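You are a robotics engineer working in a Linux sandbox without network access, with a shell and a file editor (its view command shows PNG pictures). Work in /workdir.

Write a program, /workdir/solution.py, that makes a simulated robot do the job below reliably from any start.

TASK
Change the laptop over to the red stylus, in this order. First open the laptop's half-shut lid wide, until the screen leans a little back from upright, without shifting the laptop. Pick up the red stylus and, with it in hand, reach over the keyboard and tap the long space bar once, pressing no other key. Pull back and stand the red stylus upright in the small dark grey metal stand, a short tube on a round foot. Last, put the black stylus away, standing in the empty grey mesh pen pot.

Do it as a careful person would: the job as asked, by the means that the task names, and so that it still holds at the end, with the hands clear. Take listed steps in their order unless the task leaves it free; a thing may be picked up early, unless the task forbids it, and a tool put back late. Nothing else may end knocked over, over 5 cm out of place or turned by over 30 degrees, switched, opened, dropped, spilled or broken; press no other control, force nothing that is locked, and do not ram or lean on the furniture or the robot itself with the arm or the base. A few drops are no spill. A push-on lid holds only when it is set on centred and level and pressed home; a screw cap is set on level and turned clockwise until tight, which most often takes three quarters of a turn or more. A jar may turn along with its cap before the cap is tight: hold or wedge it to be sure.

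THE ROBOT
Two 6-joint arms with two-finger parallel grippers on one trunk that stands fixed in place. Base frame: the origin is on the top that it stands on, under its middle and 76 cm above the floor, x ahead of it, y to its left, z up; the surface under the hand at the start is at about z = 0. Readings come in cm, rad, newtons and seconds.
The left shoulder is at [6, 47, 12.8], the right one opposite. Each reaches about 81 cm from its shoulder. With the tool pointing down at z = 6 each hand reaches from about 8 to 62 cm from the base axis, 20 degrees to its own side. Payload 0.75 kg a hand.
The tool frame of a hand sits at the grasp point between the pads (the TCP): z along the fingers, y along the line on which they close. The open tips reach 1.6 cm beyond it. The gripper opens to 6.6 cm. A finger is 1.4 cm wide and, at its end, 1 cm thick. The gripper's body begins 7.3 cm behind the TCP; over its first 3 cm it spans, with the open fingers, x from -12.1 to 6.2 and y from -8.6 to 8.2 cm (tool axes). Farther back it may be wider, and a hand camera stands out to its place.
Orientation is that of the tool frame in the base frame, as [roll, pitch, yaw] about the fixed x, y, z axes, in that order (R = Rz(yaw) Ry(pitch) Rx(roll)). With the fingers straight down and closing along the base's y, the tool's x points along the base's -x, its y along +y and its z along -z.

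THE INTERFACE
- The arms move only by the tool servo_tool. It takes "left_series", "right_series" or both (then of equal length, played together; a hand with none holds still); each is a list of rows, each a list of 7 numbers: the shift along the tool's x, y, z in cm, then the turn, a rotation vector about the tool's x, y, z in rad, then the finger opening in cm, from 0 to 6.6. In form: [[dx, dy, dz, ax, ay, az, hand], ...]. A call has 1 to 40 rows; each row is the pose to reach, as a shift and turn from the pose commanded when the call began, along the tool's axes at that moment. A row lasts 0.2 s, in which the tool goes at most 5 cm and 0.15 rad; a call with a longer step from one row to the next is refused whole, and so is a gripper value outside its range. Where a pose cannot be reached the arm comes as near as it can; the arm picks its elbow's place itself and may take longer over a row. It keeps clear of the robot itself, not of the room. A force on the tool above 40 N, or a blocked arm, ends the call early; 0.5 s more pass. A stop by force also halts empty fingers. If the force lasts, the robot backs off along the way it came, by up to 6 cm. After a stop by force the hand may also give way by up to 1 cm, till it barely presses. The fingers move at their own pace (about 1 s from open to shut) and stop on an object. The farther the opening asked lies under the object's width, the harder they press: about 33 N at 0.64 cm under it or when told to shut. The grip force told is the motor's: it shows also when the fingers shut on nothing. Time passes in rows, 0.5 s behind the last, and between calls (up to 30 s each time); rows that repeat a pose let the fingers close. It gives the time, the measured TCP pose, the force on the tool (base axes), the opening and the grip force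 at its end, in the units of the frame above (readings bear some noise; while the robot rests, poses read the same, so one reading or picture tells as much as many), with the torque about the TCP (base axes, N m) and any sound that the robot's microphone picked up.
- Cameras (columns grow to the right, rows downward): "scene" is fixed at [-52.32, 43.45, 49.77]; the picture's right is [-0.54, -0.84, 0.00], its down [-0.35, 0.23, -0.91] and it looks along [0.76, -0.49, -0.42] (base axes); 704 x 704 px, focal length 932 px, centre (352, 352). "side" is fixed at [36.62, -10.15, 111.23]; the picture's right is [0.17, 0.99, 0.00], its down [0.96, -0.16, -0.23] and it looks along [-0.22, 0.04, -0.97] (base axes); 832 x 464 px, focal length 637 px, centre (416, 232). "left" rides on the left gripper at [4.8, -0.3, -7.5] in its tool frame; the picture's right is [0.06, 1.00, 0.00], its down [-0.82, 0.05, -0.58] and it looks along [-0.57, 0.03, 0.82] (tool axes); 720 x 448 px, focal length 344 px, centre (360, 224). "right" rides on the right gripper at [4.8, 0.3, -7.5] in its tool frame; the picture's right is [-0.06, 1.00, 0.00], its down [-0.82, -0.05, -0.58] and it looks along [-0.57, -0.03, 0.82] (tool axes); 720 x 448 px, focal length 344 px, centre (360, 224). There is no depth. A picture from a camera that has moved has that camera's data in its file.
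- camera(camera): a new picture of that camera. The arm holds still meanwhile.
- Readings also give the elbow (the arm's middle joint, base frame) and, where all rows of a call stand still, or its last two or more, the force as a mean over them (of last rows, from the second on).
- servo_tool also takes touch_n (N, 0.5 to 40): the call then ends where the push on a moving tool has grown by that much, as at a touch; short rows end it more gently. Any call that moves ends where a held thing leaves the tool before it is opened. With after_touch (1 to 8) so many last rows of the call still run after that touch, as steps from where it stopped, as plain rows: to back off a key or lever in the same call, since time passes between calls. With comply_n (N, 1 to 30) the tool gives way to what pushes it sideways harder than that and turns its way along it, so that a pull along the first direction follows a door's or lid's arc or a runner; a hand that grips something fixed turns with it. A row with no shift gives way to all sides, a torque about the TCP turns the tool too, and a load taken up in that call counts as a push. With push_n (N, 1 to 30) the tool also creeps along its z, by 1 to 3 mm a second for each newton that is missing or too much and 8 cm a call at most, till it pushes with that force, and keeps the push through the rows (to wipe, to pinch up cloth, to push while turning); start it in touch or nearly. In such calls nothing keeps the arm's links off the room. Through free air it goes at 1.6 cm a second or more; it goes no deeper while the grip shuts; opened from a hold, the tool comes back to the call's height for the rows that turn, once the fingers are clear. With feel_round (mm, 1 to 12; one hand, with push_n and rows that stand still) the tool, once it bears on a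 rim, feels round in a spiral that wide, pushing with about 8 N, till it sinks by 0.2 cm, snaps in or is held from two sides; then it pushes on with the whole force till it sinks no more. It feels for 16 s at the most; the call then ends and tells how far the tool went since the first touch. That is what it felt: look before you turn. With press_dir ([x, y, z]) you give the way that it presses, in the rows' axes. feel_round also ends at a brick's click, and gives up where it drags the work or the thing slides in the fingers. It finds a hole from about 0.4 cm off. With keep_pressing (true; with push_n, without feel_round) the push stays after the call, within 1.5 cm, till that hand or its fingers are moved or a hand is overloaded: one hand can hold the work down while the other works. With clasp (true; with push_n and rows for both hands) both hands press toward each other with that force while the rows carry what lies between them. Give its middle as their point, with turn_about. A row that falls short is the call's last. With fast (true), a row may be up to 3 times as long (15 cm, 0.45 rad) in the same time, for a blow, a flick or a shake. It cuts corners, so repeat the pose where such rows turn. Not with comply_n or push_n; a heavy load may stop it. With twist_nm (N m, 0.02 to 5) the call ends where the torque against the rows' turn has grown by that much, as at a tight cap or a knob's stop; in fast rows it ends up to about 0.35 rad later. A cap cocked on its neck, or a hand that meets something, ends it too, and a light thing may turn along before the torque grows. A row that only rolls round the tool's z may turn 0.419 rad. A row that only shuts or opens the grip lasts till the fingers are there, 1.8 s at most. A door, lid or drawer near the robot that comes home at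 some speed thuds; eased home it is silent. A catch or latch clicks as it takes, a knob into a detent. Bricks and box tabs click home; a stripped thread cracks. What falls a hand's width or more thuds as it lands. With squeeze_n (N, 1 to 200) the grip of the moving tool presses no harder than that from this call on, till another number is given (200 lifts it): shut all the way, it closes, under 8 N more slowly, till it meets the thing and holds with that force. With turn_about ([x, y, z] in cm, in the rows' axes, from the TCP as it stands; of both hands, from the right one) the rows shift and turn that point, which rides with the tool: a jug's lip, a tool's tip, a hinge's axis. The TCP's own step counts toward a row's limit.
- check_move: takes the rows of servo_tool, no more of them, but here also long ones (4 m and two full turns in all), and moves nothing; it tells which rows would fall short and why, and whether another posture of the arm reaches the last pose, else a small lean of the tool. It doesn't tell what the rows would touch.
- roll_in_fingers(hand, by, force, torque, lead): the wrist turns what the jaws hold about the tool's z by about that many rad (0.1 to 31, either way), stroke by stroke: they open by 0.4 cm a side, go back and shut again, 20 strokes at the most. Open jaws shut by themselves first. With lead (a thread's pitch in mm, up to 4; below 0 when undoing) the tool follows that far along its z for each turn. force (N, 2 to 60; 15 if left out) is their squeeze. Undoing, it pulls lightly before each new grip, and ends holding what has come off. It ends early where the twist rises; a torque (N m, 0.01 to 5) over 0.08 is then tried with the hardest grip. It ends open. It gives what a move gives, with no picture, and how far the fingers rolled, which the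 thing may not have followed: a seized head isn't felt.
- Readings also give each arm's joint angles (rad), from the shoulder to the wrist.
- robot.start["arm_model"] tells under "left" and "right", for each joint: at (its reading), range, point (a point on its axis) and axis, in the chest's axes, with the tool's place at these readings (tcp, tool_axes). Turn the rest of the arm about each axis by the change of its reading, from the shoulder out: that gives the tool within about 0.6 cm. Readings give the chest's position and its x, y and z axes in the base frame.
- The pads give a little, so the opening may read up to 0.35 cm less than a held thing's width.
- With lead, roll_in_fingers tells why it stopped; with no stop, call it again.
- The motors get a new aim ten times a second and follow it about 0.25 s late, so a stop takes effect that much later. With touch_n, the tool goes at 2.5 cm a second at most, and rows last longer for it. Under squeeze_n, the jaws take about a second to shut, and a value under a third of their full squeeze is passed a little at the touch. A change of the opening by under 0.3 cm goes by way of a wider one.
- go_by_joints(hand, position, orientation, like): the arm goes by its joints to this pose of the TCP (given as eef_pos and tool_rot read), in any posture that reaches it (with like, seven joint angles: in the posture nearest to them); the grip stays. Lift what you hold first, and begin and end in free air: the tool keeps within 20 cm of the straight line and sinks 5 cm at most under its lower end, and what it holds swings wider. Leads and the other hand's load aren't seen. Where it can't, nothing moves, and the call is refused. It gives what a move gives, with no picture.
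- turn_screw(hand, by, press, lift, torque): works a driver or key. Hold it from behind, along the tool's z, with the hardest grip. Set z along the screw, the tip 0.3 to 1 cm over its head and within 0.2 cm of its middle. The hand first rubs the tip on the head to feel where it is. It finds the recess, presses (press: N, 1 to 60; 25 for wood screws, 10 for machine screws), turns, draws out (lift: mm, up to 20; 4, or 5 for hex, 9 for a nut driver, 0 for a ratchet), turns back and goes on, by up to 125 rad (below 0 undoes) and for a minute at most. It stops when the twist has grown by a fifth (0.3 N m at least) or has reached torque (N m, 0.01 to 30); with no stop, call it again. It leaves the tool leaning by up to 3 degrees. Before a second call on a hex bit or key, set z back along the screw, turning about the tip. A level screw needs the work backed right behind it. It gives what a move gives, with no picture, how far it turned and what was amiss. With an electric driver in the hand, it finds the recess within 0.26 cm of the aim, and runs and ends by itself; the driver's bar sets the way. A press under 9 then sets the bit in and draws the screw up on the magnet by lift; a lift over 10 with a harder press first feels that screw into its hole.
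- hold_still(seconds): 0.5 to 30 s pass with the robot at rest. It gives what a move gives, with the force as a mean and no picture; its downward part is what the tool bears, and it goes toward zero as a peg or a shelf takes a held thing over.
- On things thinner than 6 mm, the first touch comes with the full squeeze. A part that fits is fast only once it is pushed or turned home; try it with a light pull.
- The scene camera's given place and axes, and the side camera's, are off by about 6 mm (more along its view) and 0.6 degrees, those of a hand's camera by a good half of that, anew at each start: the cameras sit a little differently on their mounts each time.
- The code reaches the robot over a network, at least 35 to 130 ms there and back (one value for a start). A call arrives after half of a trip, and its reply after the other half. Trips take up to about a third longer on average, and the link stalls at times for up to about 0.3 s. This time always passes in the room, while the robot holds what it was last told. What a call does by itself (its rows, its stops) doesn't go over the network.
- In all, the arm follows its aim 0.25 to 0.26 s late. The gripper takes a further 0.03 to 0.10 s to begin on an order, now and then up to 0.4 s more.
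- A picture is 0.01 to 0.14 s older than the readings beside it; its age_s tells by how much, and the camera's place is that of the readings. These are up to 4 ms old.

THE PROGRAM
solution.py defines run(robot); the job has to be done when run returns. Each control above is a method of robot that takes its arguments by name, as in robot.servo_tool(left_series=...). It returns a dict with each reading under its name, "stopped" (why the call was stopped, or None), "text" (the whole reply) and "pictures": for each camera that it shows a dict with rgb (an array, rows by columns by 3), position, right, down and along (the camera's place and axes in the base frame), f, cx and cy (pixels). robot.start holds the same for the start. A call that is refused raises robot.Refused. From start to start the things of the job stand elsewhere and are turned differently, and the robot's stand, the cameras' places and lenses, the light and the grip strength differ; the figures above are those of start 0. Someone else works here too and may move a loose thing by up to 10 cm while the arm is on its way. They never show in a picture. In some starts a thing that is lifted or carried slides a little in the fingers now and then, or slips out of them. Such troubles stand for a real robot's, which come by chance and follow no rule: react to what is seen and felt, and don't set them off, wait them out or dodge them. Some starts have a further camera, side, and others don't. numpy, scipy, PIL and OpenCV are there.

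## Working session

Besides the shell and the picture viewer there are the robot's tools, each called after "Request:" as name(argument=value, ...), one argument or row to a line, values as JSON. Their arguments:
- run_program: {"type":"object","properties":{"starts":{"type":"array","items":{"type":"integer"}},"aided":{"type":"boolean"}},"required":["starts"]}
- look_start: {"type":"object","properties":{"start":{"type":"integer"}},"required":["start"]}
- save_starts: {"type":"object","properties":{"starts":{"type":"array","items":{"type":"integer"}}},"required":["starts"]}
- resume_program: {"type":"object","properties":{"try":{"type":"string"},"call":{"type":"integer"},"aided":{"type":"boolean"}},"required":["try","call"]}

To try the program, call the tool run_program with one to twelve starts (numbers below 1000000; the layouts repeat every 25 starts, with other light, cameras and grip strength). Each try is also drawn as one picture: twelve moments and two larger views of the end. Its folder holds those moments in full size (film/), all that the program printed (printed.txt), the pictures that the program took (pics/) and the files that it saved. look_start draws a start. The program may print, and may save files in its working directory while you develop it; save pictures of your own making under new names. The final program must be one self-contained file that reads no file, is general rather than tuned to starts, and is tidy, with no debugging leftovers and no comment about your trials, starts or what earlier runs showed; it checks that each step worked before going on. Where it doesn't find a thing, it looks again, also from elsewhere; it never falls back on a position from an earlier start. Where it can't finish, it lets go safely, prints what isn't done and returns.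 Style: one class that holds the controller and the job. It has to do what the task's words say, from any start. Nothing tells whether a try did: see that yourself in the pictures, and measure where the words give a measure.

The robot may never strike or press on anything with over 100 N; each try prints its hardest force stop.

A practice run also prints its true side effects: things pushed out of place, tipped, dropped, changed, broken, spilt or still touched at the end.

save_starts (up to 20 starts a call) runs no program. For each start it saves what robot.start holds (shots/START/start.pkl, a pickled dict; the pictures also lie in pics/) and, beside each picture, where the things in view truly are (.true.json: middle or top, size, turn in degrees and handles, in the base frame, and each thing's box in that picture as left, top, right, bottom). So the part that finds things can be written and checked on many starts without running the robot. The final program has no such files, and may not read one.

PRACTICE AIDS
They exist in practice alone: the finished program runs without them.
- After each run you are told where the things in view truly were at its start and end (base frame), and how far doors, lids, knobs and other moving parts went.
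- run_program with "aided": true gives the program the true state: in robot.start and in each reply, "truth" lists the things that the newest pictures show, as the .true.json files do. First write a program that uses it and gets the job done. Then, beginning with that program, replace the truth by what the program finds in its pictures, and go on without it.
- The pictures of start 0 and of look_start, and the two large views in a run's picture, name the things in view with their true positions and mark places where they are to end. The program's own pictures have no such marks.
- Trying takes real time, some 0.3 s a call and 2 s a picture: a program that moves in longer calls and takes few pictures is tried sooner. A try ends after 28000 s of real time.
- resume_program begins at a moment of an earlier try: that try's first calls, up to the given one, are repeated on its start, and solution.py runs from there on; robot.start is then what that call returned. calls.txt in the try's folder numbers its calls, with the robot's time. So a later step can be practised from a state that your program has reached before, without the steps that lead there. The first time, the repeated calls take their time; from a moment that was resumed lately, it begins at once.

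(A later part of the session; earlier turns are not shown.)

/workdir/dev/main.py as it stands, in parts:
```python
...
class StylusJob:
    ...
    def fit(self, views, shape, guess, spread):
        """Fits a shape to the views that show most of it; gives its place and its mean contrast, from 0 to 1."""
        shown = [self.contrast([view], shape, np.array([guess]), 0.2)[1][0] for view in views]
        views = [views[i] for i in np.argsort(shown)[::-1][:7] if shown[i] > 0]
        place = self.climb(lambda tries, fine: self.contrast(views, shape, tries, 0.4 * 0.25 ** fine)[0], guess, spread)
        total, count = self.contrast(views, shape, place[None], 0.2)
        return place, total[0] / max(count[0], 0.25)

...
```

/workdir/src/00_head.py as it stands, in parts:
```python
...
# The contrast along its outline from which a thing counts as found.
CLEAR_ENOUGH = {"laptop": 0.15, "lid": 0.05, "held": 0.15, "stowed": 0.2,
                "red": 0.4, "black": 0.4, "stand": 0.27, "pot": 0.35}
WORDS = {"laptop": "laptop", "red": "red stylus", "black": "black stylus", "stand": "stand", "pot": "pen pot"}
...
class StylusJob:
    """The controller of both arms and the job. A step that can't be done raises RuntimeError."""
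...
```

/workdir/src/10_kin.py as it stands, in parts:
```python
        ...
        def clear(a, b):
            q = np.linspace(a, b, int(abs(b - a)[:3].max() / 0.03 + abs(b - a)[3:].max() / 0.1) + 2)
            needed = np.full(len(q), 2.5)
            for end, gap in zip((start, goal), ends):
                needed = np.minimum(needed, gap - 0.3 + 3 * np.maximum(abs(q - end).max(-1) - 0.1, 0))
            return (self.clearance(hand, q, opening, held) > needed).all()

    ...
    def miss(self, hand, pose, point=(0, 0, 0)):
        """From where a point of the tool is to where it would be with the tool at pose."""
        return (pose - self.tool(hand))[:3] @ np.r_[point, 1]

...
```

```bash
cd /workdir && cat src/20_cal.py
```

```text
    # ------------------------------------------------------------------ pictures and calibration

    def look(self, hand):
        """A new picture of a hand's camera, with the posture in which it was taken."""
        self.moved(hand, self.robot.hold_still(seconds=0.5), self.aim[hand])
        picture = self.robot.camera(camera=hand)["pictures"][hand]
        rgb = np.asarray(picture["rgb"], np.uint8)
        view = {"hand": hand, "q": self.joints[hand], "width": self.state[hand + "_width"], "held": self.held[hand],
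                "rgb": rgb, **self.measures(rgb),
                "lens": np.array([[picture["f"], 0, picture["cx"] - 0.5], [0, picture["f"], picture["cy"] - 0.5], [0, 0, 1]]),
                "read": frame(np.array([picture["right"], picture["down"], picture["along"]]).T, picture["position"])}
        if hand in self.mount:
            self.prepare(view)
        return view

    def true_mount(self, hand, errors=None):
        errors = self.errors[hand] if errors is None else errors
        mount = self.mount[hand]
        return frame(Rotation.from_rotvec(errors[11:14]).as_matrix() @ mount[:3, :3], mount[:3, 3] + errors[14:])

    def prepare(self, view, margin=4):
        """Gives a view its true camera pose and the mask of what the fingers and their load leave free."""
        hand = view["hand"]
        view["q"] = self.refined(hand, view["q"], view["read"] @ np.linalg.inv(self.mount[hand]))
        view["tool"] = self.chain(hand, view["q"])[2]
        view["pose"] = view["tool"] @ self.true_mount(hand)
        hulls = [(FINGER_HULL + [0, view["width"] / 2, 0]) * [1, side, 1] for side in (1, -1)]
        if view["held"] is not None:
            ring = BARREL * turn(X, np.arange(8) * np.pi / 4) @ Y
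            hulls.append(carry(view["held"], np.vstack([0.4 * ring, ring - CONE * X, 1.5 * ring - STYLUS * X])))
        free = np.full(view["rgb"].shape[:2], 255, np.uint8)
        for hull in hulls:
            cv2.fillConvexPoly(free, cv2.convexHull(self.project(view, carry(view["tool"], hull)).round().astype(np.int32)), 0)
        view["free"] = cv2.erode(free, np.ones((2 * margin + 1,) * 2, np.uint8))

    @staticmethod
    def measures(rgb):
        """Images of what sets things off from the wood: being grey, dark even in glare, either, in shade or red."""
        red, green, blue = np.moveaxis(np.log(cv2.GaussianBlur(rgb.astype(np.float32), (0, 0), 0.8) + 4), -1, 0)
        grey, dark = (blue - green + 1.0) / 0.6, blue - 1.7 * green + 4.0
        images = {"grey": grey, "dark": dark, "either": np.maximum(grey, dark), "shade": (5.2 - green) / 2,
                  "red": (red - green - 0.2) / 0.9,
                  "wood": (blue - red < -0.85) & (blue - green < -0.45) & (green - red < -0.25) & (red > 3.8)}
        return {name: (255.0 * np.clip(image, 0, 1)).round().astype(np.uint8) for name, image in images.items()}

    @staticmethod
    def project(view, points):
        """Pixels of points; those behind the camera land far outside the picture."""
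        local = (points - view["pose"][:3, 3]) @ view["pose"][:3, :3] @ view["lens"].T
        return np.where(local[..., 2:] > 0.5, local[..., :2] / np.maximum(local[..., 2:], 0.5), -1e4)

    @staticmethod
    def sample(image, pixels):
        flat = pixels.reshape(-1, 2).astype(np.float32)
        rows = np.pad(flat, ((0, -len(flat) % 1024), (0, 0))).reshape(-1, 1024, 2)
        values = cv2.remap(image, rows, None, cv2.INTER_LINEAR).ravel()[:len(flat)].reshape(pixels.shape[:-1])
        return values / np.float32(255) if image.dtype == np.uint8 else values

    @staticmethod
    def table_grid(cell, height=0.0, area=AREA):
        x, y = np.meshgrid(*(np.arange(low, high, cell) for low, high in area), indexing="ij")
        return np.stack([x, y, np.full_like(x, height)], -1)

    def grain(self, view, cell=0.1):
        """Features of the table's grain, found in the picture as it would be from straight above."""
        grid, camera = self.table_grid(cell), view["pose"][:3, 3]
        pixels = self.project(view, grid)
        usable = self.sample(cv2.morphologyEx(view["wood"] & view["free"], cv2.MORPH_CLOSE, np.ones((3, 3))), pixels) > 0.99
        usable &= np.linalg.norm(grid - camera, axis=-1) < 2.1 * camera[2]
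        weight = cv2.erode(usable.astype(np.float32), np.ones((5, 5)))
        grey = self.sample(np.log(view["rgb"][..., :2].sum(-1, dtype=np.float32) + 10), pixels)
        detail = (grey - cv2.blur(grey * weight, (41, 41)) / (cv2.blur(weight, (41, 41)) + 1e-3)) * weight
        image = np.clip(128 + 500 * detail, 0, 255).astype(np.uint8)
        sift = cv2.SIFT_create(2500, contrastThreshold=0.015, edgeThreshold=20)
        points = {p.pt: p for p in sift.detect(image, cv2.erode(weight, np.ones((9, 9))).astype(np.uint8))}
        if len(points) < 30:
            return None
        for point in points.values():
            point.angle = 0
        points, marks = sift.compute(image, list(points.values()))
        spots = np.array([p.pt[::-1] for p in points]) * cell + AREA[:, 0]
        rays = unit((np.c_[spots, np.zeros(len(spots))] - camera) @ view["pose"][:3, :3])
        return spots.astype(np.float32), rays, unit(marks)

    def add_grain(self, view):
        """Matches the grain in a view with that in the views before it."""
        view["grain"] = self.grain(view)
        if view["grain"] is None:
            return
        spots, rays, marks = view["grain"]
        for index, other in enumerate(self.views):
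            spots2, rays2, marks2 = other["grain"]
            alike = (marks @ marks2.T) * (abs(spots[:, None] - spots2) < 9).all(-1)
            rows, best = np.arange(len(spots)), alike.argmax(1)
            first = alike[rows, best]
            alike[rows, best] = 0
            rows = rows[(first > 0.8) & (1 - first < 0.6 * (1 - alike.max(1)))]
            if len(rows) < 20:
                continue
            _, fitting = cv2.findHomography(spots[rows], spots2[best[rows]], cv2.RANSAC, 0.2)
            if fitting is not None and fitting.sum() >= 20:
                rows = self.random.permutation(rows[fitting.ravel() > 0])[:60]
                self.matches.append((np.full(len(rows), len(self.views)), rays[rows],
                                     np.full(len(rows), index), rays2[best[rows]]))
        self.views.append(view)

    def calibrate(self):
        """Finds the errors of both arms with which all matched grain meets on the table; tells what is left, in rad."""
        first, rays1, second, rays2 = (np.concatenate(column) for column in zip(*self.matches))
        q = np.array([view["q"] for view in self.views])
        owner = np.array([view["hand"] for view in self.views])

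        def gaps(values):
            poses = np.zeros((len(q), 4, 4))
            for hand, errors in zip(HANDS, values.reshape(2, -1)):
                poses[owner == hand] = self.chain(hand, q[owner == hand], errors)[2] @ self.true_mount(hand, errors)
            spots, blur = [], 0
            for index, rays in ((first, rays1), (second, rays2)):
                rays = np.einsum("nij,nj->ni", poses[index, :3, :3], rays)
                reach = -poses[index, 2, 3] / rays[:, 2]
                spots.append(poses[index, :2, 3] + reach[:, None] * rays[:, :2])
                blur = blur + (reach / rays[:, 2]) ** 2
            return ((spots[0] - spots[1]) / np.sqrt(blur)[:, None]).ravel()

        prior = np.tile(np.repeat([0.05, 0.004, 0.1, 0.004, 0.4], [6, 2, 3, 3, 3]), 2) ** -2.0
        values = np.concatenate([self.errors[h] for h in HANDS])
        for scale in np.maximum(0.1 * 0.5 ** np.arange(12), 0.002):
            left = gaps(values)
            slope = np.array([gaps(values + 1e-5 * e) - left for e in np.eye(len(values))]) / 1e-5
            size = np.linalg.norm(left.reshape(-1, 2), axis=1)
            weighted = slope * np.repeat(1 / (1 + (size / scale) ** 2), 2) / 0.004 ** 2
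            values = values - np.linalg.solve(weighted @ slope.T + np.diag(prior), weighted @ left + prior * values)
        self.errors = dict(zip(HANDS, values.reshape(2, -1)))
        return np.median(size)

    def sweep(self, hand):
        """Pictures of the table from the survey poses of one hand, which are varied after mishaps."""
        self.park(OTHER[hand])
        if self.held[hand] is None:
            self.grip(hand, WIDE)
        views, mirror = [], np.sign(self.shoulder[hand][1])
        for pos, heading, tilt in SURVEY:
            pos = np.array(pos) * [1, mirror, 1] + self.random.uniform(-4, 4, 3) * [1, 1, 0] * (self.mishaps > 0)
            q = self.solve_arm(hand, tool_pose(pos, np.radians(heading) * mirror, np.radians(tilt)))
            if self.joint_room(hand, q) > 0.02 and self.clearance(hand, q, WIDE, self.held[hand]) > 2 and self.travel(hand, q):
                views.append(self.look(hand))
        return views

    def survey(self):
        """Looks over the table with both hands and calibrates them; gives the new views."""
        fresh = []
        for hand in HANDS:
            views = self.sweep(hand)
            if len(views) < 4:
                raise RuntimeError(f"the {hand} arm can't look over the table")
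            if hand not in self.mount:
                mounts = np.array([np.linalg.inv(self.read_pose(hand, view["q"])) @ view["read"] for view in views])
                self.mount[hand] = frame(Rotation.from_matrix(mounts[:, :3, :3]).mean().as_matrix(), mounts[:, :3, 3].mean(0))
            for view in views:
                self.prepare(view, margin=25)
                self.add_grain(view)
            fresh += views
        if len(self.matches) < 25 or self.calibrate() > 0.003:
            raise RuntimeError("the arms could not be calibrated on the table")
        for view in fresh:
            self.prepare(view)
        return fresh
```

```bash
cd /workdir && cat src/30_things.py
```

```text
    # ------------------------------------------------------------------ finding things

    @staticmethod
    def barrel_outline(poses, start=CONE):
        """The outline of a stylus's barrel from start on, in the frames poses(places): points and outward normals."""
        def outline(places, camera):
            pose = poses(places)[:, None]
            tip, axis = pose[..., :3, 3], pose[..., :3, 0]
            side = unit(np.cross(axis, tip - camera))
            spine = tip - np.linspace(start + 0.2, CLIP - 0.2, 8)[:, None] * axis
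            angles = np.linspace(-0.8, 0.8, 4)[:, None]
            arc = tip + BARREL * (np.cos(angles) * np.cross(axis, side) + np.sin(angles) * side)
            parts = [(spine + BARREL * side, side), (spine - BARREL * side, -side),
                     (arc - start * axis, axis), (arc - CAP * axis, -axis)]
            return (np.concatenate([points for points, _ in parts], 1),
                    np.concatenate([normal + 0 * points for points, normal in parts], 1))
        return outline

    @staticmethod
    def can_outline(radius, foot, top):
        """The outline of an upright can: its foot on the near side, its top on the far side."""
        def outline(places, camera):
            normals = turn(Z, np.linspace(0, 2 * np.pi, 32, endpoint=False)) @ X
            points = lying(places)[:, None, :3, 3] + radius * normals
            far = ((points - camera) * normals).sum(-1, keepdims=True) > 0
            return points + np.where(far, top, foot) * Z, np.broadcast_to(normals, points.shape)
        return outline

    @staticmethod
    def edge_outline(poses, edges):
        """The outline made of straight edges (one end, other end, outward normal) in the frames poses(places)."""
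        marks = np.vstack([np.linspace(a, b, 8) for a, b, _ in edges])
        normals = np.repeat([normal for _, _, normal in edges], 8, 0)

        def outline(places, _):
            pose = poses(places)
            return carry(pose, marks), normals @ np.swapaxes(pose[:, :3, :3], 1, 2)
        return outline

    def shape(self, name):
        """The outlines of a thing, each with the colour measure that is higher inside it."""
        if name == "laptop":
            (x, y, _), ((front, _), (back, wide)) = DECK, KEYBOARD
            deck = [edge for k in (1, -1) for edge in (((-x, 4 * k, 0.4), (-x, (y - 2) * k, 0.4), -X),
                                                       ((2 - x, y * k, 0.6), (1, y * k, 0.7), k * Y))]
            keys = [edge for k in (1, -1) for edge in (((front, k, 1.05), (front, (wide - 1) * k, 1.05), -X),
                                                       ((0, wide * k, 1.1), (back - 2, wide * k, 1.3), k * Y))]
            return [(self.edge_outline(lying, deck), "grey"), (self.edge_outline(lying, keys), "shade")]
        if name == "stand":
            foot, mouth = self.can_outline(STAND_FOOT, 0, 0.35), STAND_HEIGHT - 0.1
            return [(foot, "grey"), (foot, "dark"), (self.can_outline(STAND_HOLE, mouth, mouth), "shade")]
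        if name == "pot":
            return [(self.can_outline(POT_RADIUS, 0, POT_HEIGHT), "grey")]
        return [(self.barrel_outline(lying_stylus), measure) for measure in ("dark", "grey")]

    def contrast(self, views, shape, places, reach):
        """For each place, the steps of the colour measures across the outlines and the share in view, summed over views."""
        total = count = np.zeros(len(places))
        for view, (outline, measure) in itertools.product(views, shape):
            camera = view["pose"][:3, 3]
            points, normals = outline(places, camera)
            distance = np.linalg.norm(points - camera, axis=-1)
            pixels = self.project(view, points)
            step = unit(self.project(view, points + 0.05 * normals) - pixels)
            step *= np.maximum(reach * view["lens"][0, 0] / distance, 1.3)[..., None]
            pixels = np.array([pixels - step, pixels + step])
            seen = (self.sample(view["free"], pixels) > 0.99).all(0) * np.minimum(25 / distance, 1) ** 2
            inside, outside = self.sample(view[measure.strip("|")], pixels)
            rise = inside - outside if measure in view else abs(inside - outside)
            total, count = total + (seen * rise).mean(-1), count + seen.mean(-1)
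        return total / len(shape), count / len(shape)

    def climb(self, score, guess, spread, rounds=9):
        """The parameters near a guess with the highest score; score is also told how fine the search has got."""
        guess, spread = np.array(guess, float), np.array(spread, float)
        for fine in np.linspace(0, 1, rounds):
            tries = guess + spread * self.random.normal(size=(120, len(guess)))
            tries[0] = guess
            best = tries[np.argsort(-score(tries, fine))[:12]]
            guess, spread = best.mean(0), 0.25 * spread + best.std(0)
        return guess

    def fit(self, views, shape, guess, spread):
        """Fits a shape to the views that show most of it; gives its place and its mean contrast, from 0 to 1."""
        shown = [self.contrast([view], shape, np.array([guess]), 0.2)[1][0] for view in views]
        views = [views[i] for i in np.argsort(shown)[::-1][:7] if shown[i] > 0]
        place = self.climb(lambda tries, fine: self.contrast(views, shape, tries, 0.4 * 0.25 ** fine)[0], guess, spread)
        total, count = self.contrast(views, shape, place[None], 0.2)
        return place, total[0] / max(count[0], 0.25)

    def footprints(self, views, measure, cell, area=AREA, height=0.4):
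        """Map of the table with the least value of a measure that any view shows; NaN where none shows it."""
        grid = self.table_grid(cell, height, area)
        least = np.full(grid.shape[:2], np.nan, np.float32)
        for view in views:
            pixels, camera = self.project(view, grid), view["pose"][:3, 3]
            seen = (self.sample(view["free"], pixels) > 0.99) & (np.linalg.norm(grid - camera, axis=-1) < 3 * camera[2])
            least = np.fmin(least, np.where(seen, self.sample(view[measure], pixels), np.nan))
        return grid, least

    def spots(self, views, measure, area, half, corner, band, headings):
        """Places whose footprint is most like a rounded rectangle with bare table around it, best first."""
        cell = band / 3
        grid, least = self.footprints(views, measure, cell, area)
        fixed = self.fixed_distance(grid)
        image = np.nan_to_num(least - 0.5) * (fixed > 0)
        span = int((np.hypot(*half) + band) / cell) + 2
        offsets = np.stack(np.mgrid[-span:span + 1, -span:span + 1], -1) * cell
        scores = []
        for heading in headings:
            out = abs(offsets @ turn(Z, heading)[:2, :2]) - half + corner
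            gap = np.linalg.norm(np.maximum(out, 0), axis=-1) + np.minimum(out.max(-1), 0) - corner
            inner, outer = (gap < 0) & (gap > -3 * band), (gap > cell / 2) & (gap < cell / 2 + band)
            scores.append(cv2.filter2D(image, -1, inner / inner.sum() - outer / outer.sum(), borderType=cv2.BORDER_CONSTANT))
        best = np.max(scores, 0) * (fixed > min(half))
        peaks = np.argwhere((best == ndimage.maximum_filter(best, span)) & (best > 0.25))
        peaks = sorted(map(tuple, peaks), key=lambda peak: -best[peak])[:4]
        return [np.r_[grid[peak][:2], headings[np.argmax([s[peak] for s in scores])]] for peak in peaks]

    def value(self, views, measure, points):
        """The median of a measure that the views show at points; NaN if they don't show them."""
        seen = []
        for view in views:
            pixels = self.project(view, points)
            seen.extend(self.sample(view[measure], pixels)[self.sample(view["free"], pixels) > 0.99])
        return np.median(seen) if len(seen) > len(points) / 2 else np.nan

    def stylus_spots(self, name, views, area):
        """Places of thin, long things with a dark barrel of the right colour, turned so that the light cap is behind."""
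        for spot in self.spots(views, "either", area, (STYLUS / 2, BARREL), 0, 0.6, np.radians(np.arange(0, 180, 4))):
            rear, middle, front = (carry(lying(spot, BARREL), np.outer(np.linspace(a, b, 7), X))
                                   for a, b in ((-4.2, -3.0), (-1.5, 1.5), (3.0, 4.2)))
            step = self.value(views, "shade", front) - self.value(views, "shade", rear)
            if (abs(step) > 0.1 and self.value(views, "dark", middle) > 0.6
                    and (self.value(views, "red", middle) > 0.5) == (name == "red")):
                yield spot + [0, 0, np.pi * (step < 0)]

    def find(self, name, views, near=None):
        """Looks for a thing in the views, all over the table or near a place; tells whether it is found."""
        area = AREA if near is None else np.add.outer(near[:2], (-19, 19))
        if name == "laptop":
            spots = self.spots(views, "grey", area, DECK[:2], 1, 1.5, np.radians(np.arange(-45, 46, 3)))[:1]
        elif name in ("stand", "pot"):
            measure, radius = ("either", STAND_FOOT) if name == "stand" else ("grey", POT_RADIUS)
            spots = [spot[:2] for spot in self.spots(views, measure, area, (radius, radius), radius, 0.9, [0.0])]
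        else:
            spots = self.stylus_spots(name, views, area)
        spots = list(spots)
        if near is not None and not any(np.linalg.norm(spot[:2] - near[:2]) < 0.7 for spot in spots):
            spots.append(near)
        self.found = found = [self.fit(views, self.shape(name), spot, [0.3, 0.3, 0.03][:len(spot)]) for spot in spots]
        place, quality = max(found, key=lambda pair: pair[1], default=(None, 0))
        if quality > CLEAR_ENOUGH[name]:
            self.place[name] = place
        return quality > CLEAR_ENOUGH[name]

    def measure_lid(self, views, measure):
        """Takes the lid's angle from the edges that the views show; tells whether they are clear enough."""
        top, side = LID - 0.1, DECK[1] - 0.1
        edges = [((6, side * k, 0), (top - 1.5, side * k, 0), k * Y) for k in (1, -1)]
        edges.append(((top, 2 - side, 0), (top, side - 2, 0), X))
        shape = [(self.edge_outline(lambda angles: lid_pose(self.place["laptop"], angles[:, 0]), edges), measure)]
        angles = np.radians(np.arange(10, 140, 0.5))[:, None]
        total, count = self.contrast(views, shape, angles, 0.3)
        angle, quality = self.fit(views, shape, angles[np.argmax(total / (count + 0.25))], [0.01])
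        self.found = quality
        if quality > CLEAR_ENOUGH["lid"]:
            self.lid = angle[0]
        return quality > CLEAR_ENOUGH["lid"]

    def measure_held(self, view):
        """Takes how the stylus lies between the fingers from the ends and width of its barrel; tells if that is clear."""
        if view["held"][0, 0] > 0:
            return False
        pivot = carry(np.linalg.inv(view["held"]), PAD[None])[0, 0] * X

        def slid(changes):
            along, _, _, pitch, yaw = changes.T
            rot = turn(Y, pitch) @ turn(Z, yaw)
            return view["held"] @ frame(rot, pivot + changes[:, :3] * [0, 1, 1] + (along - pivot[0])[:, None] * rot[..., 0])

        arc = BARREL * turn(X, np.linspace(-0.9, 0.9, 8)) @ Z
        sides = [(np.linspace(-a * X, -b * X, 4) + k * BARREL * Y, k * Y)
                 for a, b in ((CONE + 0.2, CONE + 1.5), (CAP - 0.9, CAP - 0.1)) for k in (1, -1)]
        parts = [(arc - CONE * X, X), (arc - CAP * X, -X)] + sides
        marks = np.vstack([points for points, _ in parts])
        normals = np.vstack([np.tile(normal, (len(points), 1)) for points, normal in parts])

        def outline(changes, _):
            poses = view["tool"] @ slid(changes)
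            return carry(poses, marks), normals @ np.swapaxes(poses[:, :3, :3], 1, 2)

        shape = [(outline, "dark"), (outline, "red" if self.carried == "red" else "shade")]
        whole = [dict(view, free=np.full_like(view["free"], 255))]

        def score(changes, fine):
            strain = ((changes / [4, 0.3, 0.5, 0.8, 0.1]) ** 2).sum(1)
            return self.contrast(whole, shape, changes, 0.15 * 0.4 ** fine)[0] - 0.05 * strain

        grid = choices(np.arange(-3, 3, 0.1), [0], [0], np.arange(-0.6, 0.6, 0.025), [0]).T
        change = self.climb(score, grid[np.argmax(score(grid, 0))], [0.08, 0.04, 0.08, 0.02, 0.01], rounds=12)[None]
        self.dbg = change[0], outline(change, 0)[0][0]
        self.found = quality = self.contrast(whole, shape, change, 0.1)[0][0]
        if quality > CLEAR_ENOUGH["held"]:
            view["held"] = self.held[view["hand"]] = slid(change)[0]
            self.prepare(view)
        return quality > CLEAR_ENOUGH["held"]

    def stands_in(self, name, holder, views):
        """Tells whether the views show a stylus standing in its holder."""
        if holder == "stand":
            floor, start, offsets, dips = STAND_FLOOR, STAND_HEIGHT - STAND_FLOOR + 0.3, [-0.2, 0.2], [83, 86, 89]
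        else:
            floor, start, offsets, dips = POT_FLOOR, CONE, np.arange(-3, 3.1), np.arange(52, 89, 3)
        x, y, heading, dip = choices(offsets, offsets, HEADINGS, np.radians(dips))
        poses = stylus_pose(np.r_[self.place[holder], floor] + np.outer(x, X) + np.outer(y, Y), heading, dip)
        inside = np.linalg.norm(carry(poses, np.outer([0, -9], X))[..., :2] - self.place[holder], axis=-1).max(1) < POT_RADIUS
        shape = [(self.barrel_outline(lambda chosen: chosen, start), "red" if name == "red" else "shade")]
        total, count = self.contrast(views, shape, poses[inside], 0.25)
        self.found = (total / np.maximum(count, 0.5)).max()
        return (total / np.maximum(count, 0.5)).max() > CLEAR_ENOUGH["stowed"]

    def fixed_distance(self, points):
        """Distance from the robot's own fixed parts."""
        gaps = [rod_distance(points, a, b) - radius for a, b, radius in POLE]
        gaps += [can_distance(points, self.shoulder[hand], *size) for hand in HANDS for size in ARM_FOOT]
        return np.min(gaps, 0)

    def map_clutter(self, views):
        """Distances to all else that stands on the table: the space over its footprints through which no wood shows."""
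        grid, least = self.footprints(views, "grey", 0.5)
        self.clutter = None
        known = np.min([self.fixed_distance(grid), *self.thing_distances(grid).values()], 0) < 1.2
        known |= can_distance(grid, self.place["pot"], POT_RADIUS, 1) < 0
        covered = ndimage.binary_opening((np.nan_to_num(least, nan=1) > 0.6) & ~known, np.ones((3, 3)))
        cells = covered[::2, ::2] | covered[1::2, 1::2]
        columns = grid[::2, ::2][cells][:, None] * [1, 1, 0] + 0.25 + np.outer(np.arange(CLUTTER_HEIGHT), Z)
        # What stands freely is not much taller than it is wide.
        width = 2 * ndimage.maximum_filter(ndimage.distance_transform_edt(cells), 9)[cells]
        solid = np.arange(CLUTTER_HEIGHT) < 1.2 * width[:, None]
        for view in views:
            pixels = self.project(view, columns)
            bare = cv2.erode((view["either"] < 75) * view["free"], np.ones((3, 3)))
            solid &= self.sample(bare, pixels) < 0.99
        space = np.zeros(cells.shape + (CLUTTER_HEIGHT + 12,), bool)
        space[cells, :CLUTTER_HEIGHT] = np.cumprod(solid, 1)
        self.clutter = ndimage.distance_transform_edt(~space) - 0.7

    def thing_distances(self, points):
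        """Distances of points from each thing whose place is known."""
        if self.lid is None:
            return {"unknown": points[..., 2] - np.where(points[..., 0] > 22, 15, 10)}
        gaps = {}
        for name, place in self.place.items():
            if name == "laptop":
                gaps[name] = box_distance(points, lying(place), -DECK, DECK + [0, 0.8, 0.2])
                gaps["lid"] = box_distance(points, lid_pose(place, self.lid), [0, -DECK[1], 0], [LID, DECK[1], 0.6])
            elif name == "stand":
                gaps[name] = np.minimum(can_distance(points, place, STAND_FOOT, 1.0),
                                        can_distance(points, place, STAND_TUBE, STAND_HEIGHT))
            elif name == "pot":
                wall = abs(np.linalg.norm(points[..., :2] - place, axis=-1) - POT_RADIUS + 0.1)
                gaps[name] = np.hypot(wall, np.maximum(points[..., 2] - POT_HEIGHT, 0)) - 0.15
            else:
                gaps[name] = rod_distance(points, *carry(lying(place, BARREL), np.outer([-0.5, 0.5], STYLUS * X))) - BARREL
        if self.missing:
            gaps["missing"] = can_distance(points, self.place[self.missing], 14, POT_HEIGHT)
        for name, holder in self.stowed.items():
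            gaps[name] = can_distance(points, self.place[holder], 1.3 if holder == "stand" else 5.0, STYLUS + 1)
        if self.clutter is not None:
            cells = np.moveaxis(points - np.r_[AREA[:, 0], 0] - 0.25, -1, 0)
            gaps["clutter"] = ndimage.map_coordinates(self.clutter, cells, order=1, mode="nearest")
        return gaps

    def look_at(self, target, distance, liking, hands=HANDS):
        """A list with a view of a point from that far, if one can be had; liking rates directions of sight."""
        plans = []
        for hand in hands:
            loaded = self.held[hand] is not None
            sight = unit(np.array([-0.2, 0.4, 1] if loaded else [-0.4, 0, 1]))
            tools = tool_pose(np.zeros(3), *choices(HEADINGS[::2], np.radians([-60, -40, -20, 0, 20])))
            tools = shifted(tools, target - carry(tools, (self.mount[hand][:3, 3] + distance * sight)[None])[:, 0])
            rating = self.rate(hand, np.stack([tools, tools], 1), WIDE, self.held[hand], margin=2.5)
            effort = np.nan_to_num(abs(self.solve_arm(hand, tools) - self.joints[hand]).max(-1)) + 2 * loaded
            worth = liking(tools[:, :3, :3] @ sight) + 0.3 * rating - 0.1 * effort
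            plans += zip(worth, itertools.repeat(hand), tools[:, None])
        plan = self.approach(plans)
        if plan is None:
            return []
        if self.held[plan[1]] is None:
            self.grip(plan[1], WIDE)
        return [self.look(plan[1])]

    def look_anew(self, target, distance, views):
        """Like look_at, from well above and from a side that the views haven't seen."""
        def liking(sights):
            return -2 * sights[:, 2] - 3 * np.max([sights @ unit(target - view["pose"][:3, 3]) for view in views] or [0], 0)
        return self.look_at(target, distance, liking)

    def search(self, name):
        """Finds a thing that isn't where it was: from several sides of that place, then all over the table."""
        near, views, self.missing = self.place[name], [], name
        for distance in (32, 36, 42):
            views += self.look_anew(np.r_[near[:2], 0], distance + 8 * (name == "laptop"), views)
            if len(views) > 1 and self.find(name, views, near):
                break
        else:
            views += self.sweep("left") + self.sweep("right")
            if not self.find(name, views):
                raise RuntimeError(f"the {WORDS[name]} can't be found")
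        self.missing = None
        self.map_clutter(self.views + views)
```

```bash
cd /workdir && cat build.sh dev/common.py dev/t_log.py dev/show.py dev/truth.py dev/fake.py; ls dev runs; du -sh runs; df -h /workdir | tail -1
```

```text
#!/bin/bash
cd /workdir; cat src/*.py > dev/main.py; cat dev/main.py $@ > solution.py; python3 -c "import ast;ast.parse(open('solution.py').read())"


import pickle,time
np.set_printoptions(precision=2,suppress=True,linewidth=170)
def dump(job, name='views.pkl', views=None):
    pickle.dump(dict(start={k:v for k,v in job.robot.start.items() if k!='pictures'},errors=job.errors,mount=job.mount,
        place=job.place,clutter=job.clutter,slack=job.slack,aim=job.aim,
        views=[{k:v[k] for k in ('hand','q','width','held','rgb','lens','read','tag','truth') if k in v} for v in (job.views if views is None else views)]),open(name,'wb'))


def run(robot):
    import sys,traceback
    job=StylusJob(robot);V=[];f=open('log.txt','w');depth=[0];t0=time.time()
    def L(*a): print('%4.0f'%job.state.get('clock',0),' '*depth[0],*a,file=f,flush=True)
    def short(a):
        if isinstance(a,str): return a
        if isinstance(a,(bool,np.bool_)) or a is None: return str(a)
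        if callable(a): return getattr(a,'__name__','f')
        if isinstance(a,(float,np.floating)): return '%.2f'%a
        if isinstance(a,np.ndarray) and a.size<=6: return str(a)
        if isinstance(a,list) and a and isinstance(a[0],dict): return 'v'+','.join(str(x.get('n','')) for x in a[:4])
        if isinstance(a,dict): return 'v%s'%a.get('n','')
        return '.'
    def wrap(name,post=None,pre=True):
        fn=getattr(job,name)
        def w(*a,**k):
            if pre: L(name,*map(short,a))
            depth[0]+=1
            try: r=fn(*a,**k)
            except Exception as e:
                depth[0]-=1
                if not getattr(e,'seen',0): e.seen=1;L('!!',name,repr(e)[:200])
                raise
            depth[0]-=1
            if post:
                m=post(r,*a,**k)
                if m is not None: L(name,*map(short,a),'->',m)
            return r
        setattr(job,name,w)
    def truth():
        T=job.state.get('truth') or []
        T=T.get('things',[]) if isinstance(T,dict) else T
        return [t for t in T if t['name'] in('stylus','stylus stand','pens')]
    def looked(v,h):
        v['n']=len(V);v['tag']='%d %s'%(len(V),sys._getframe(2).f_code.co_name);v['truth']=truth();V.append(v)
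    wrap('look',looked,False)
    for n in('survey','open_lid','pick','lay','bring','stow','search','let_go','tap_space_bar'): wrap(n)
    def q(): return [round(float(x[1]),2) for x in sorted(job.found,key=lambda x:-x[1])[:2]]
    wrap('find',lambda r,n,*a:f'{r} {job.place.get(n)} {q()}',False)
    wrap('measure_lid',lambda r,*a:f'{r} {np.degrees(job.lid or 0):.1f} q{job.found:.2f}',False)
    wrap('measure_held',lambda r,v:f'{r} {job.dbg[0]*[1,1,57,57]} q{job.found:.2f}',False)
    wrap('best_grasp',lambda r,*a:f'{r[0]} tilt {np.degrees(np.arcsin(r[1][2,0])):.0f} {r[2]}',False)
    wrap('settle',lambda r,h,p,pt=(0,0,0),**k:None if r else f'FAILED {job.miss(h,p,pt)}',False)
    def noted(r,*a):
        if r.get('stopped') or r.get('heard'): return f"stopped {r.get('stopped')} heard {r.get('heard')}"
    wrap('note',noted,False)
    bw=job.best_way
    def best_way(*a):
        r=bw(*a)
        if sys._getframe(1).f_code.co_name=='bring': L('way',a[0],short(a[1]),'%.2f %.2f'%r[:2],r[3])
        return r
    job.best_way=best_way
    try: job.run()
    except Exception: L(traceback.format_exc());raise
    finally:
        L('real %.0f'%(time.time()-t0));dump(job,'steps.pkl',V)
from fake import *
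from mont import mont
job=load(sys.argv[1]);tags=sys.argv[4:]
vs=[v for v in job.views if not tags or v.get('tag') in tags]
mont([np.ascontiguousarray(v['rgb'][...,::-1]) for v in vs],'/tmp/a.png',int(sys.argv[2]),int(sys.argv[3]),[v.get('tag','') for v in vs])
import json,glob,numpy as np
T={0:[(15.1,8.8,-160),(9.6,26.5,-135),(21.6,-3.0),(38,-28.2),(40,10)],1:[(15.9,.5,-138),(15.8,16.8,-135),(16.7,-14.6),(46.1,-13.1),(45,10)],5:[(14.4,6.4,-79),(23.3,29.5,-98),(24.1,-26.9),(44.8,-29.2),(40,5)],7:[(14.2,-8.7,21),(13.1,10.2,125),(24.6,-19),(35.9,-20.5),(40,5)],9:[(12,9.5,64),(16.8,38.5,21),(9.4,-10.2),(34.6,-13.6),(40,15)],12:[(14.4,-3.4,30),(4.3,27.6,94),(21.7,-11.5),(21.2,-29),(35,10)],17:[(18.4,1.1,33),(20,20.6,72),(29.1,-8),(49.3,-25.2),(50,10)],19:[(28.2,.2,98),(24,19.3,68),(15.8,-4.5),(32.1,-23.7),(45,5)]}
N=['red','black','stand','pot','laptop']
def truth(s):
    d={}
    for n,t in zip(N,T[s]):
        t=np.array(t,float)
        if n=='laptop': t=np.r_[t,np.radians(5)]
        elif len(t)==3: t[2]=np.radians(t[2]+180)
        d[n]=t
    return d
def err(p,t):
    e=np.array(p)-t
    if len(e)==3: e[2]=np.degrees((e[2]+np.pi)%(2*np.pi)-np.pi)
    return e
import sys;sys.path.insert(0,'/workdir/dev')
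from main import *
import pickle,time
np.set_printoptions(precision=2,suppress=True,linewidth=170)
class Fake:
    class Refused(Exception): pass
    def __init__(s,start): s.start=start;s.st=dict(start,stopped=None);s.n=0;s.T={h:frame(Rotation.from_euler('xyz',start[h+'_tool_rot']).as_matrix(),start[h+'_eef_pos']) for h in HANDS}
    def set(s,h,T):
        s.T[h]=T;q=s.job.solve_arm(h,T,np.zeros(17));s.n+=1
        k=s.job.slack(h,q);q=np.clip(s.job.joints[h],q+k[0],q+k[1]);T=s.job.read_pose(h,q)
        s.st.update({h+'_joint angles':np.insert(q,2,0),h+'_eef_pos':T[:3,3],h+'_tool_rot':Rotation.from_matrix(T[:3,:3]).as_euler('xyz')})
        return dict(s.st)
    def go_by_joints(s,hand,position,orientation,like): return s.set(hand,frame(Rotation.from_euler('xyz',orientation).as_matrix(),position))
    def servo_tool(s,**k):
        (n,rows),=k.items();h=n[:-7];r=rows[-1];s.st[h+'_width']=r[6] or .82
        return dict(s.set(h,s.T[h]@frame(Rotation.from_rotvec(r[3:6]).as_matrix(),r[:3])),heard='click')
    def hold_still(s,seconds): return dict(s.st)
    def check_move(s,**k): return {'text':''}
def new(start):
    job=StylusJob(Fake(start));job.robot.job=job;return job
def load(path):
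    d=pickle.load(open(path,'rb'));job=new(d['start']);job.errors=d['errors'];job.mount=d['mount']
    for v in d['views']:
        v['rgb']=v.get('rgb',v.get('sharp'));v.update(job.measures(v['rgb']));job.prepare(v)
    job.views=d['views'];job.extra=d
    return job
dev:
ba0.py
cal.py
common.py
dry.py
fake.py
fing.py
fit0.py
fit1.py
fit2.py
k0.py
k1.py
k2.py
k3.py
k4.py
kin.py
lay.py
layouts.pkl
m1.py
m2.py
m3.py
m4.py
m5.py
main.py
mont.py
p1.py
place0.pkl
place1.pkl
place12.pkl
place17.pkl
place19.pkl
place5.pkl
place7.pkl
place9.pkl
q1.py
q2.py
q3.py
q4.py
q5.py
r1.py
r2.py
show.py
summ.py
t1.py
t2.py
t_a.py
t_c.py
t_log.py
tail_survey.py
truth.py
vis.py

runs:
003_start1
004_start1
004_start26
005_start17
005_start24
005_start9
006_start0
006_start1
006_start12
006_start17
006_start19
006_start5
006_start7
006_start9
007_start0
008_start0
008_start17
008_start5
008_start9
009_start9
010_start9
011_start9
012_start0
012_start5
013_start0
808M	runs
/dev/vda        252G  2.5G   79G   4% /
```

```bash
cd /workdir && sed -i 's/"stowed": 0.2,/"stowed": 0.38,/; s/"red": 0.4, "black": 0.4,/"red": 0.35, "black": 0.35,/' src/00_head.py && 
cat > dev/common.py <<'EOF'


import pickle,time
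np.set_printoptions(precision=2,suppress=True,linewidth=170)
def dump(job, name='views.pkl', views=None):
    pickle.dump(dict(start={k:v for k,v in job.robot.start.items() if k!='pictures'},errors=job.errors,mount=job.mount,
        place=job.place,clutter=job.clutter,slack=job.more_slack,aim=job.aim,lid=job.lid,
        views=[{k:v[k] for k in ('hand','q','width','held','rgb','lens','read','tag','truth','place','lid') if k in v} for v in (job.views if views is None else views)]),open(name,'wb'))
EOF
cat > dev/t_log.py <<'EOF'


def run(robot):
    import sys,traceback
    job=StylusJob(robot);V=[];f=open('log.txt','w');depth=[0];t0=time.time()
    def L(*a): print('%4.0f'%job.state.get('clock',0),' '*depth[0],*a,file=f,flush=True)
    def short(a):
        if isinstance(a,str): return a
        if isinstance(a,(bool,np.bool_)) or a is None: return str(a)
        if callable(a): return getattr(a,'__name__','f')
        if isinstance(a,(float,np.floating)): return '%.2f'%a
        if isinstance(a,np.ndarray) and a.size<=6: return str(a)
        if isinstance(a,list) and a and isinstance(a[0],dict): return 'v'+','.join(str(x.get('n','')) for x in a[:4])
        if isinstance(a,dict): return 'v%s'%a.get('n','')
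        return '.'
    def wrap(name,post=None,pre=True,obj=job):
        fn=getattr(obj,name)
        def w(*a,**k):
            if pre: L(name,*map(short,a))
            depth[0]+=1
            try: r=fn(*a,**k)
            except Exception as e:
                depth[0]-=1
                if not getattr(e,'seen',0): e.seen=1;L('!!',name,repr(e)[:300])
                raise
            depth[0]-=1
            if post:
                m=post(r,*a,**k)
                if m is not None: L(name,*map(short,a),'->',m)
            return r
        setattr(obj,name,w)
    def looked(v,h):
        v['n']=len(V);v['tag']='%d %s'%(len(V),sys._getframe(2).f_code.co_name);v['place']=dict(job.place);v['lid']=job.lid;V.append(v)
    wrap('look',looked,False)
    for n in('survey','open_lid','push_lid','pick','lay','bring','stow','search','let_go','tap_space_bar'): wrap(n)
    fits=[];fit=job.fit
    def fit2(*a):
        r=fit(*a);fits.append(r);return r
    job.fit=fit2
    def q():
        r=[round(float(x[1]),2) for x in sorted(fits,key=lambda x:-x[1])[:2]];fits.clear();return r
    def pl(n):
        p=job.place.get(n)
        return None if p is None else p*[1,1,57.3][:len(p)]
    wrap('find',lambda r,n,*a:f'{r} {pl(n)} {q()}',False)
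    wrap('measure_lid',lambda r,*a:f'{r} {np.degrees(job.lid or 0):.1f} {q()}',False)
    def heldtxt(H):
        return 'tip %s dir %s'%(H[:3,3],H[:3,0])
    wrap('measure_held',lambda r,v:f'{r} '+(f'{job.dbg[0]*[1,1,1,57,57]} q{job.found:.2f}' if hasattr(job,'dbg') and v['held'][0,0]<0 else heldtxt(v['held'])),False)
    wrap('stands_in',lambda r,*a:f'{r} {getattr(job,"found","")}',False)
    wrap('settle',lambda r,h,p,pt,w:None if r else f'FAILED {job.miss(h,p,pt)}',False)
    wrap('travel',lambda r,*a:None if r else 'NO WAY',False)
    wrap('calibrate',lambda r:'%.4f'%r,False)
    wrap('grip',lambda r,h,o:'w %.2f'%job.state[h+'_width'] if o==0 else None,False)
    def planned(r,plans):
        who=sys._getframe(2).f_code.co_name
        if who=='look_at' and r is not None: return None
        if r is None: return who+' NONE of %d'%sum(np.isfinite(p[0]) for p in plans)
        s='%s %.2f/%.2f %s'%(who,r[0],max(p[0] for p in plans),r[1])
        if who=='pick': s+=' '+heldtxt(r[3])
        elif len(r)>3: s+=' '+str(r[3])
        return s
    wrap('approach',planned,False)
    def noted(_,r):
        if r.get('stopped') or r.get('heard'): return f"stopped {r.get('stopped')} heard {r.get('heard')} by {[sys._getframe(k).f_code.co_name for k in range(3,9)]}"
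    wrap('note',noted,False)
    class R:
        def __getattr__(s,n):
            a=getattr(robot,n)
            if n not in('go_by_joints','servo_tool','check_move'): return a
            def c(**k):
                try: r=a(**k)
                except robot.Refused as e: L('REFUSED',n,str(e)[:200]);raise
                if n=='check_move' and 'no clear posture' in r['text']: L('check',r['text'][:120])
                return r
            return c
    job.robot=R()
    try: job.run()
    except Exception: L(traceback.format_exc());raise
    finally:
        L('real %.0f'%(time.time()-t0));dump(job,'steps.pkl',V)
EOF
./build.sh dev/common.py dev/t_log.py && rm -rf runs/003* runs/004* runs/005* runs/009* runs/01[0-3]* && echo ok
```

```text
ok
```

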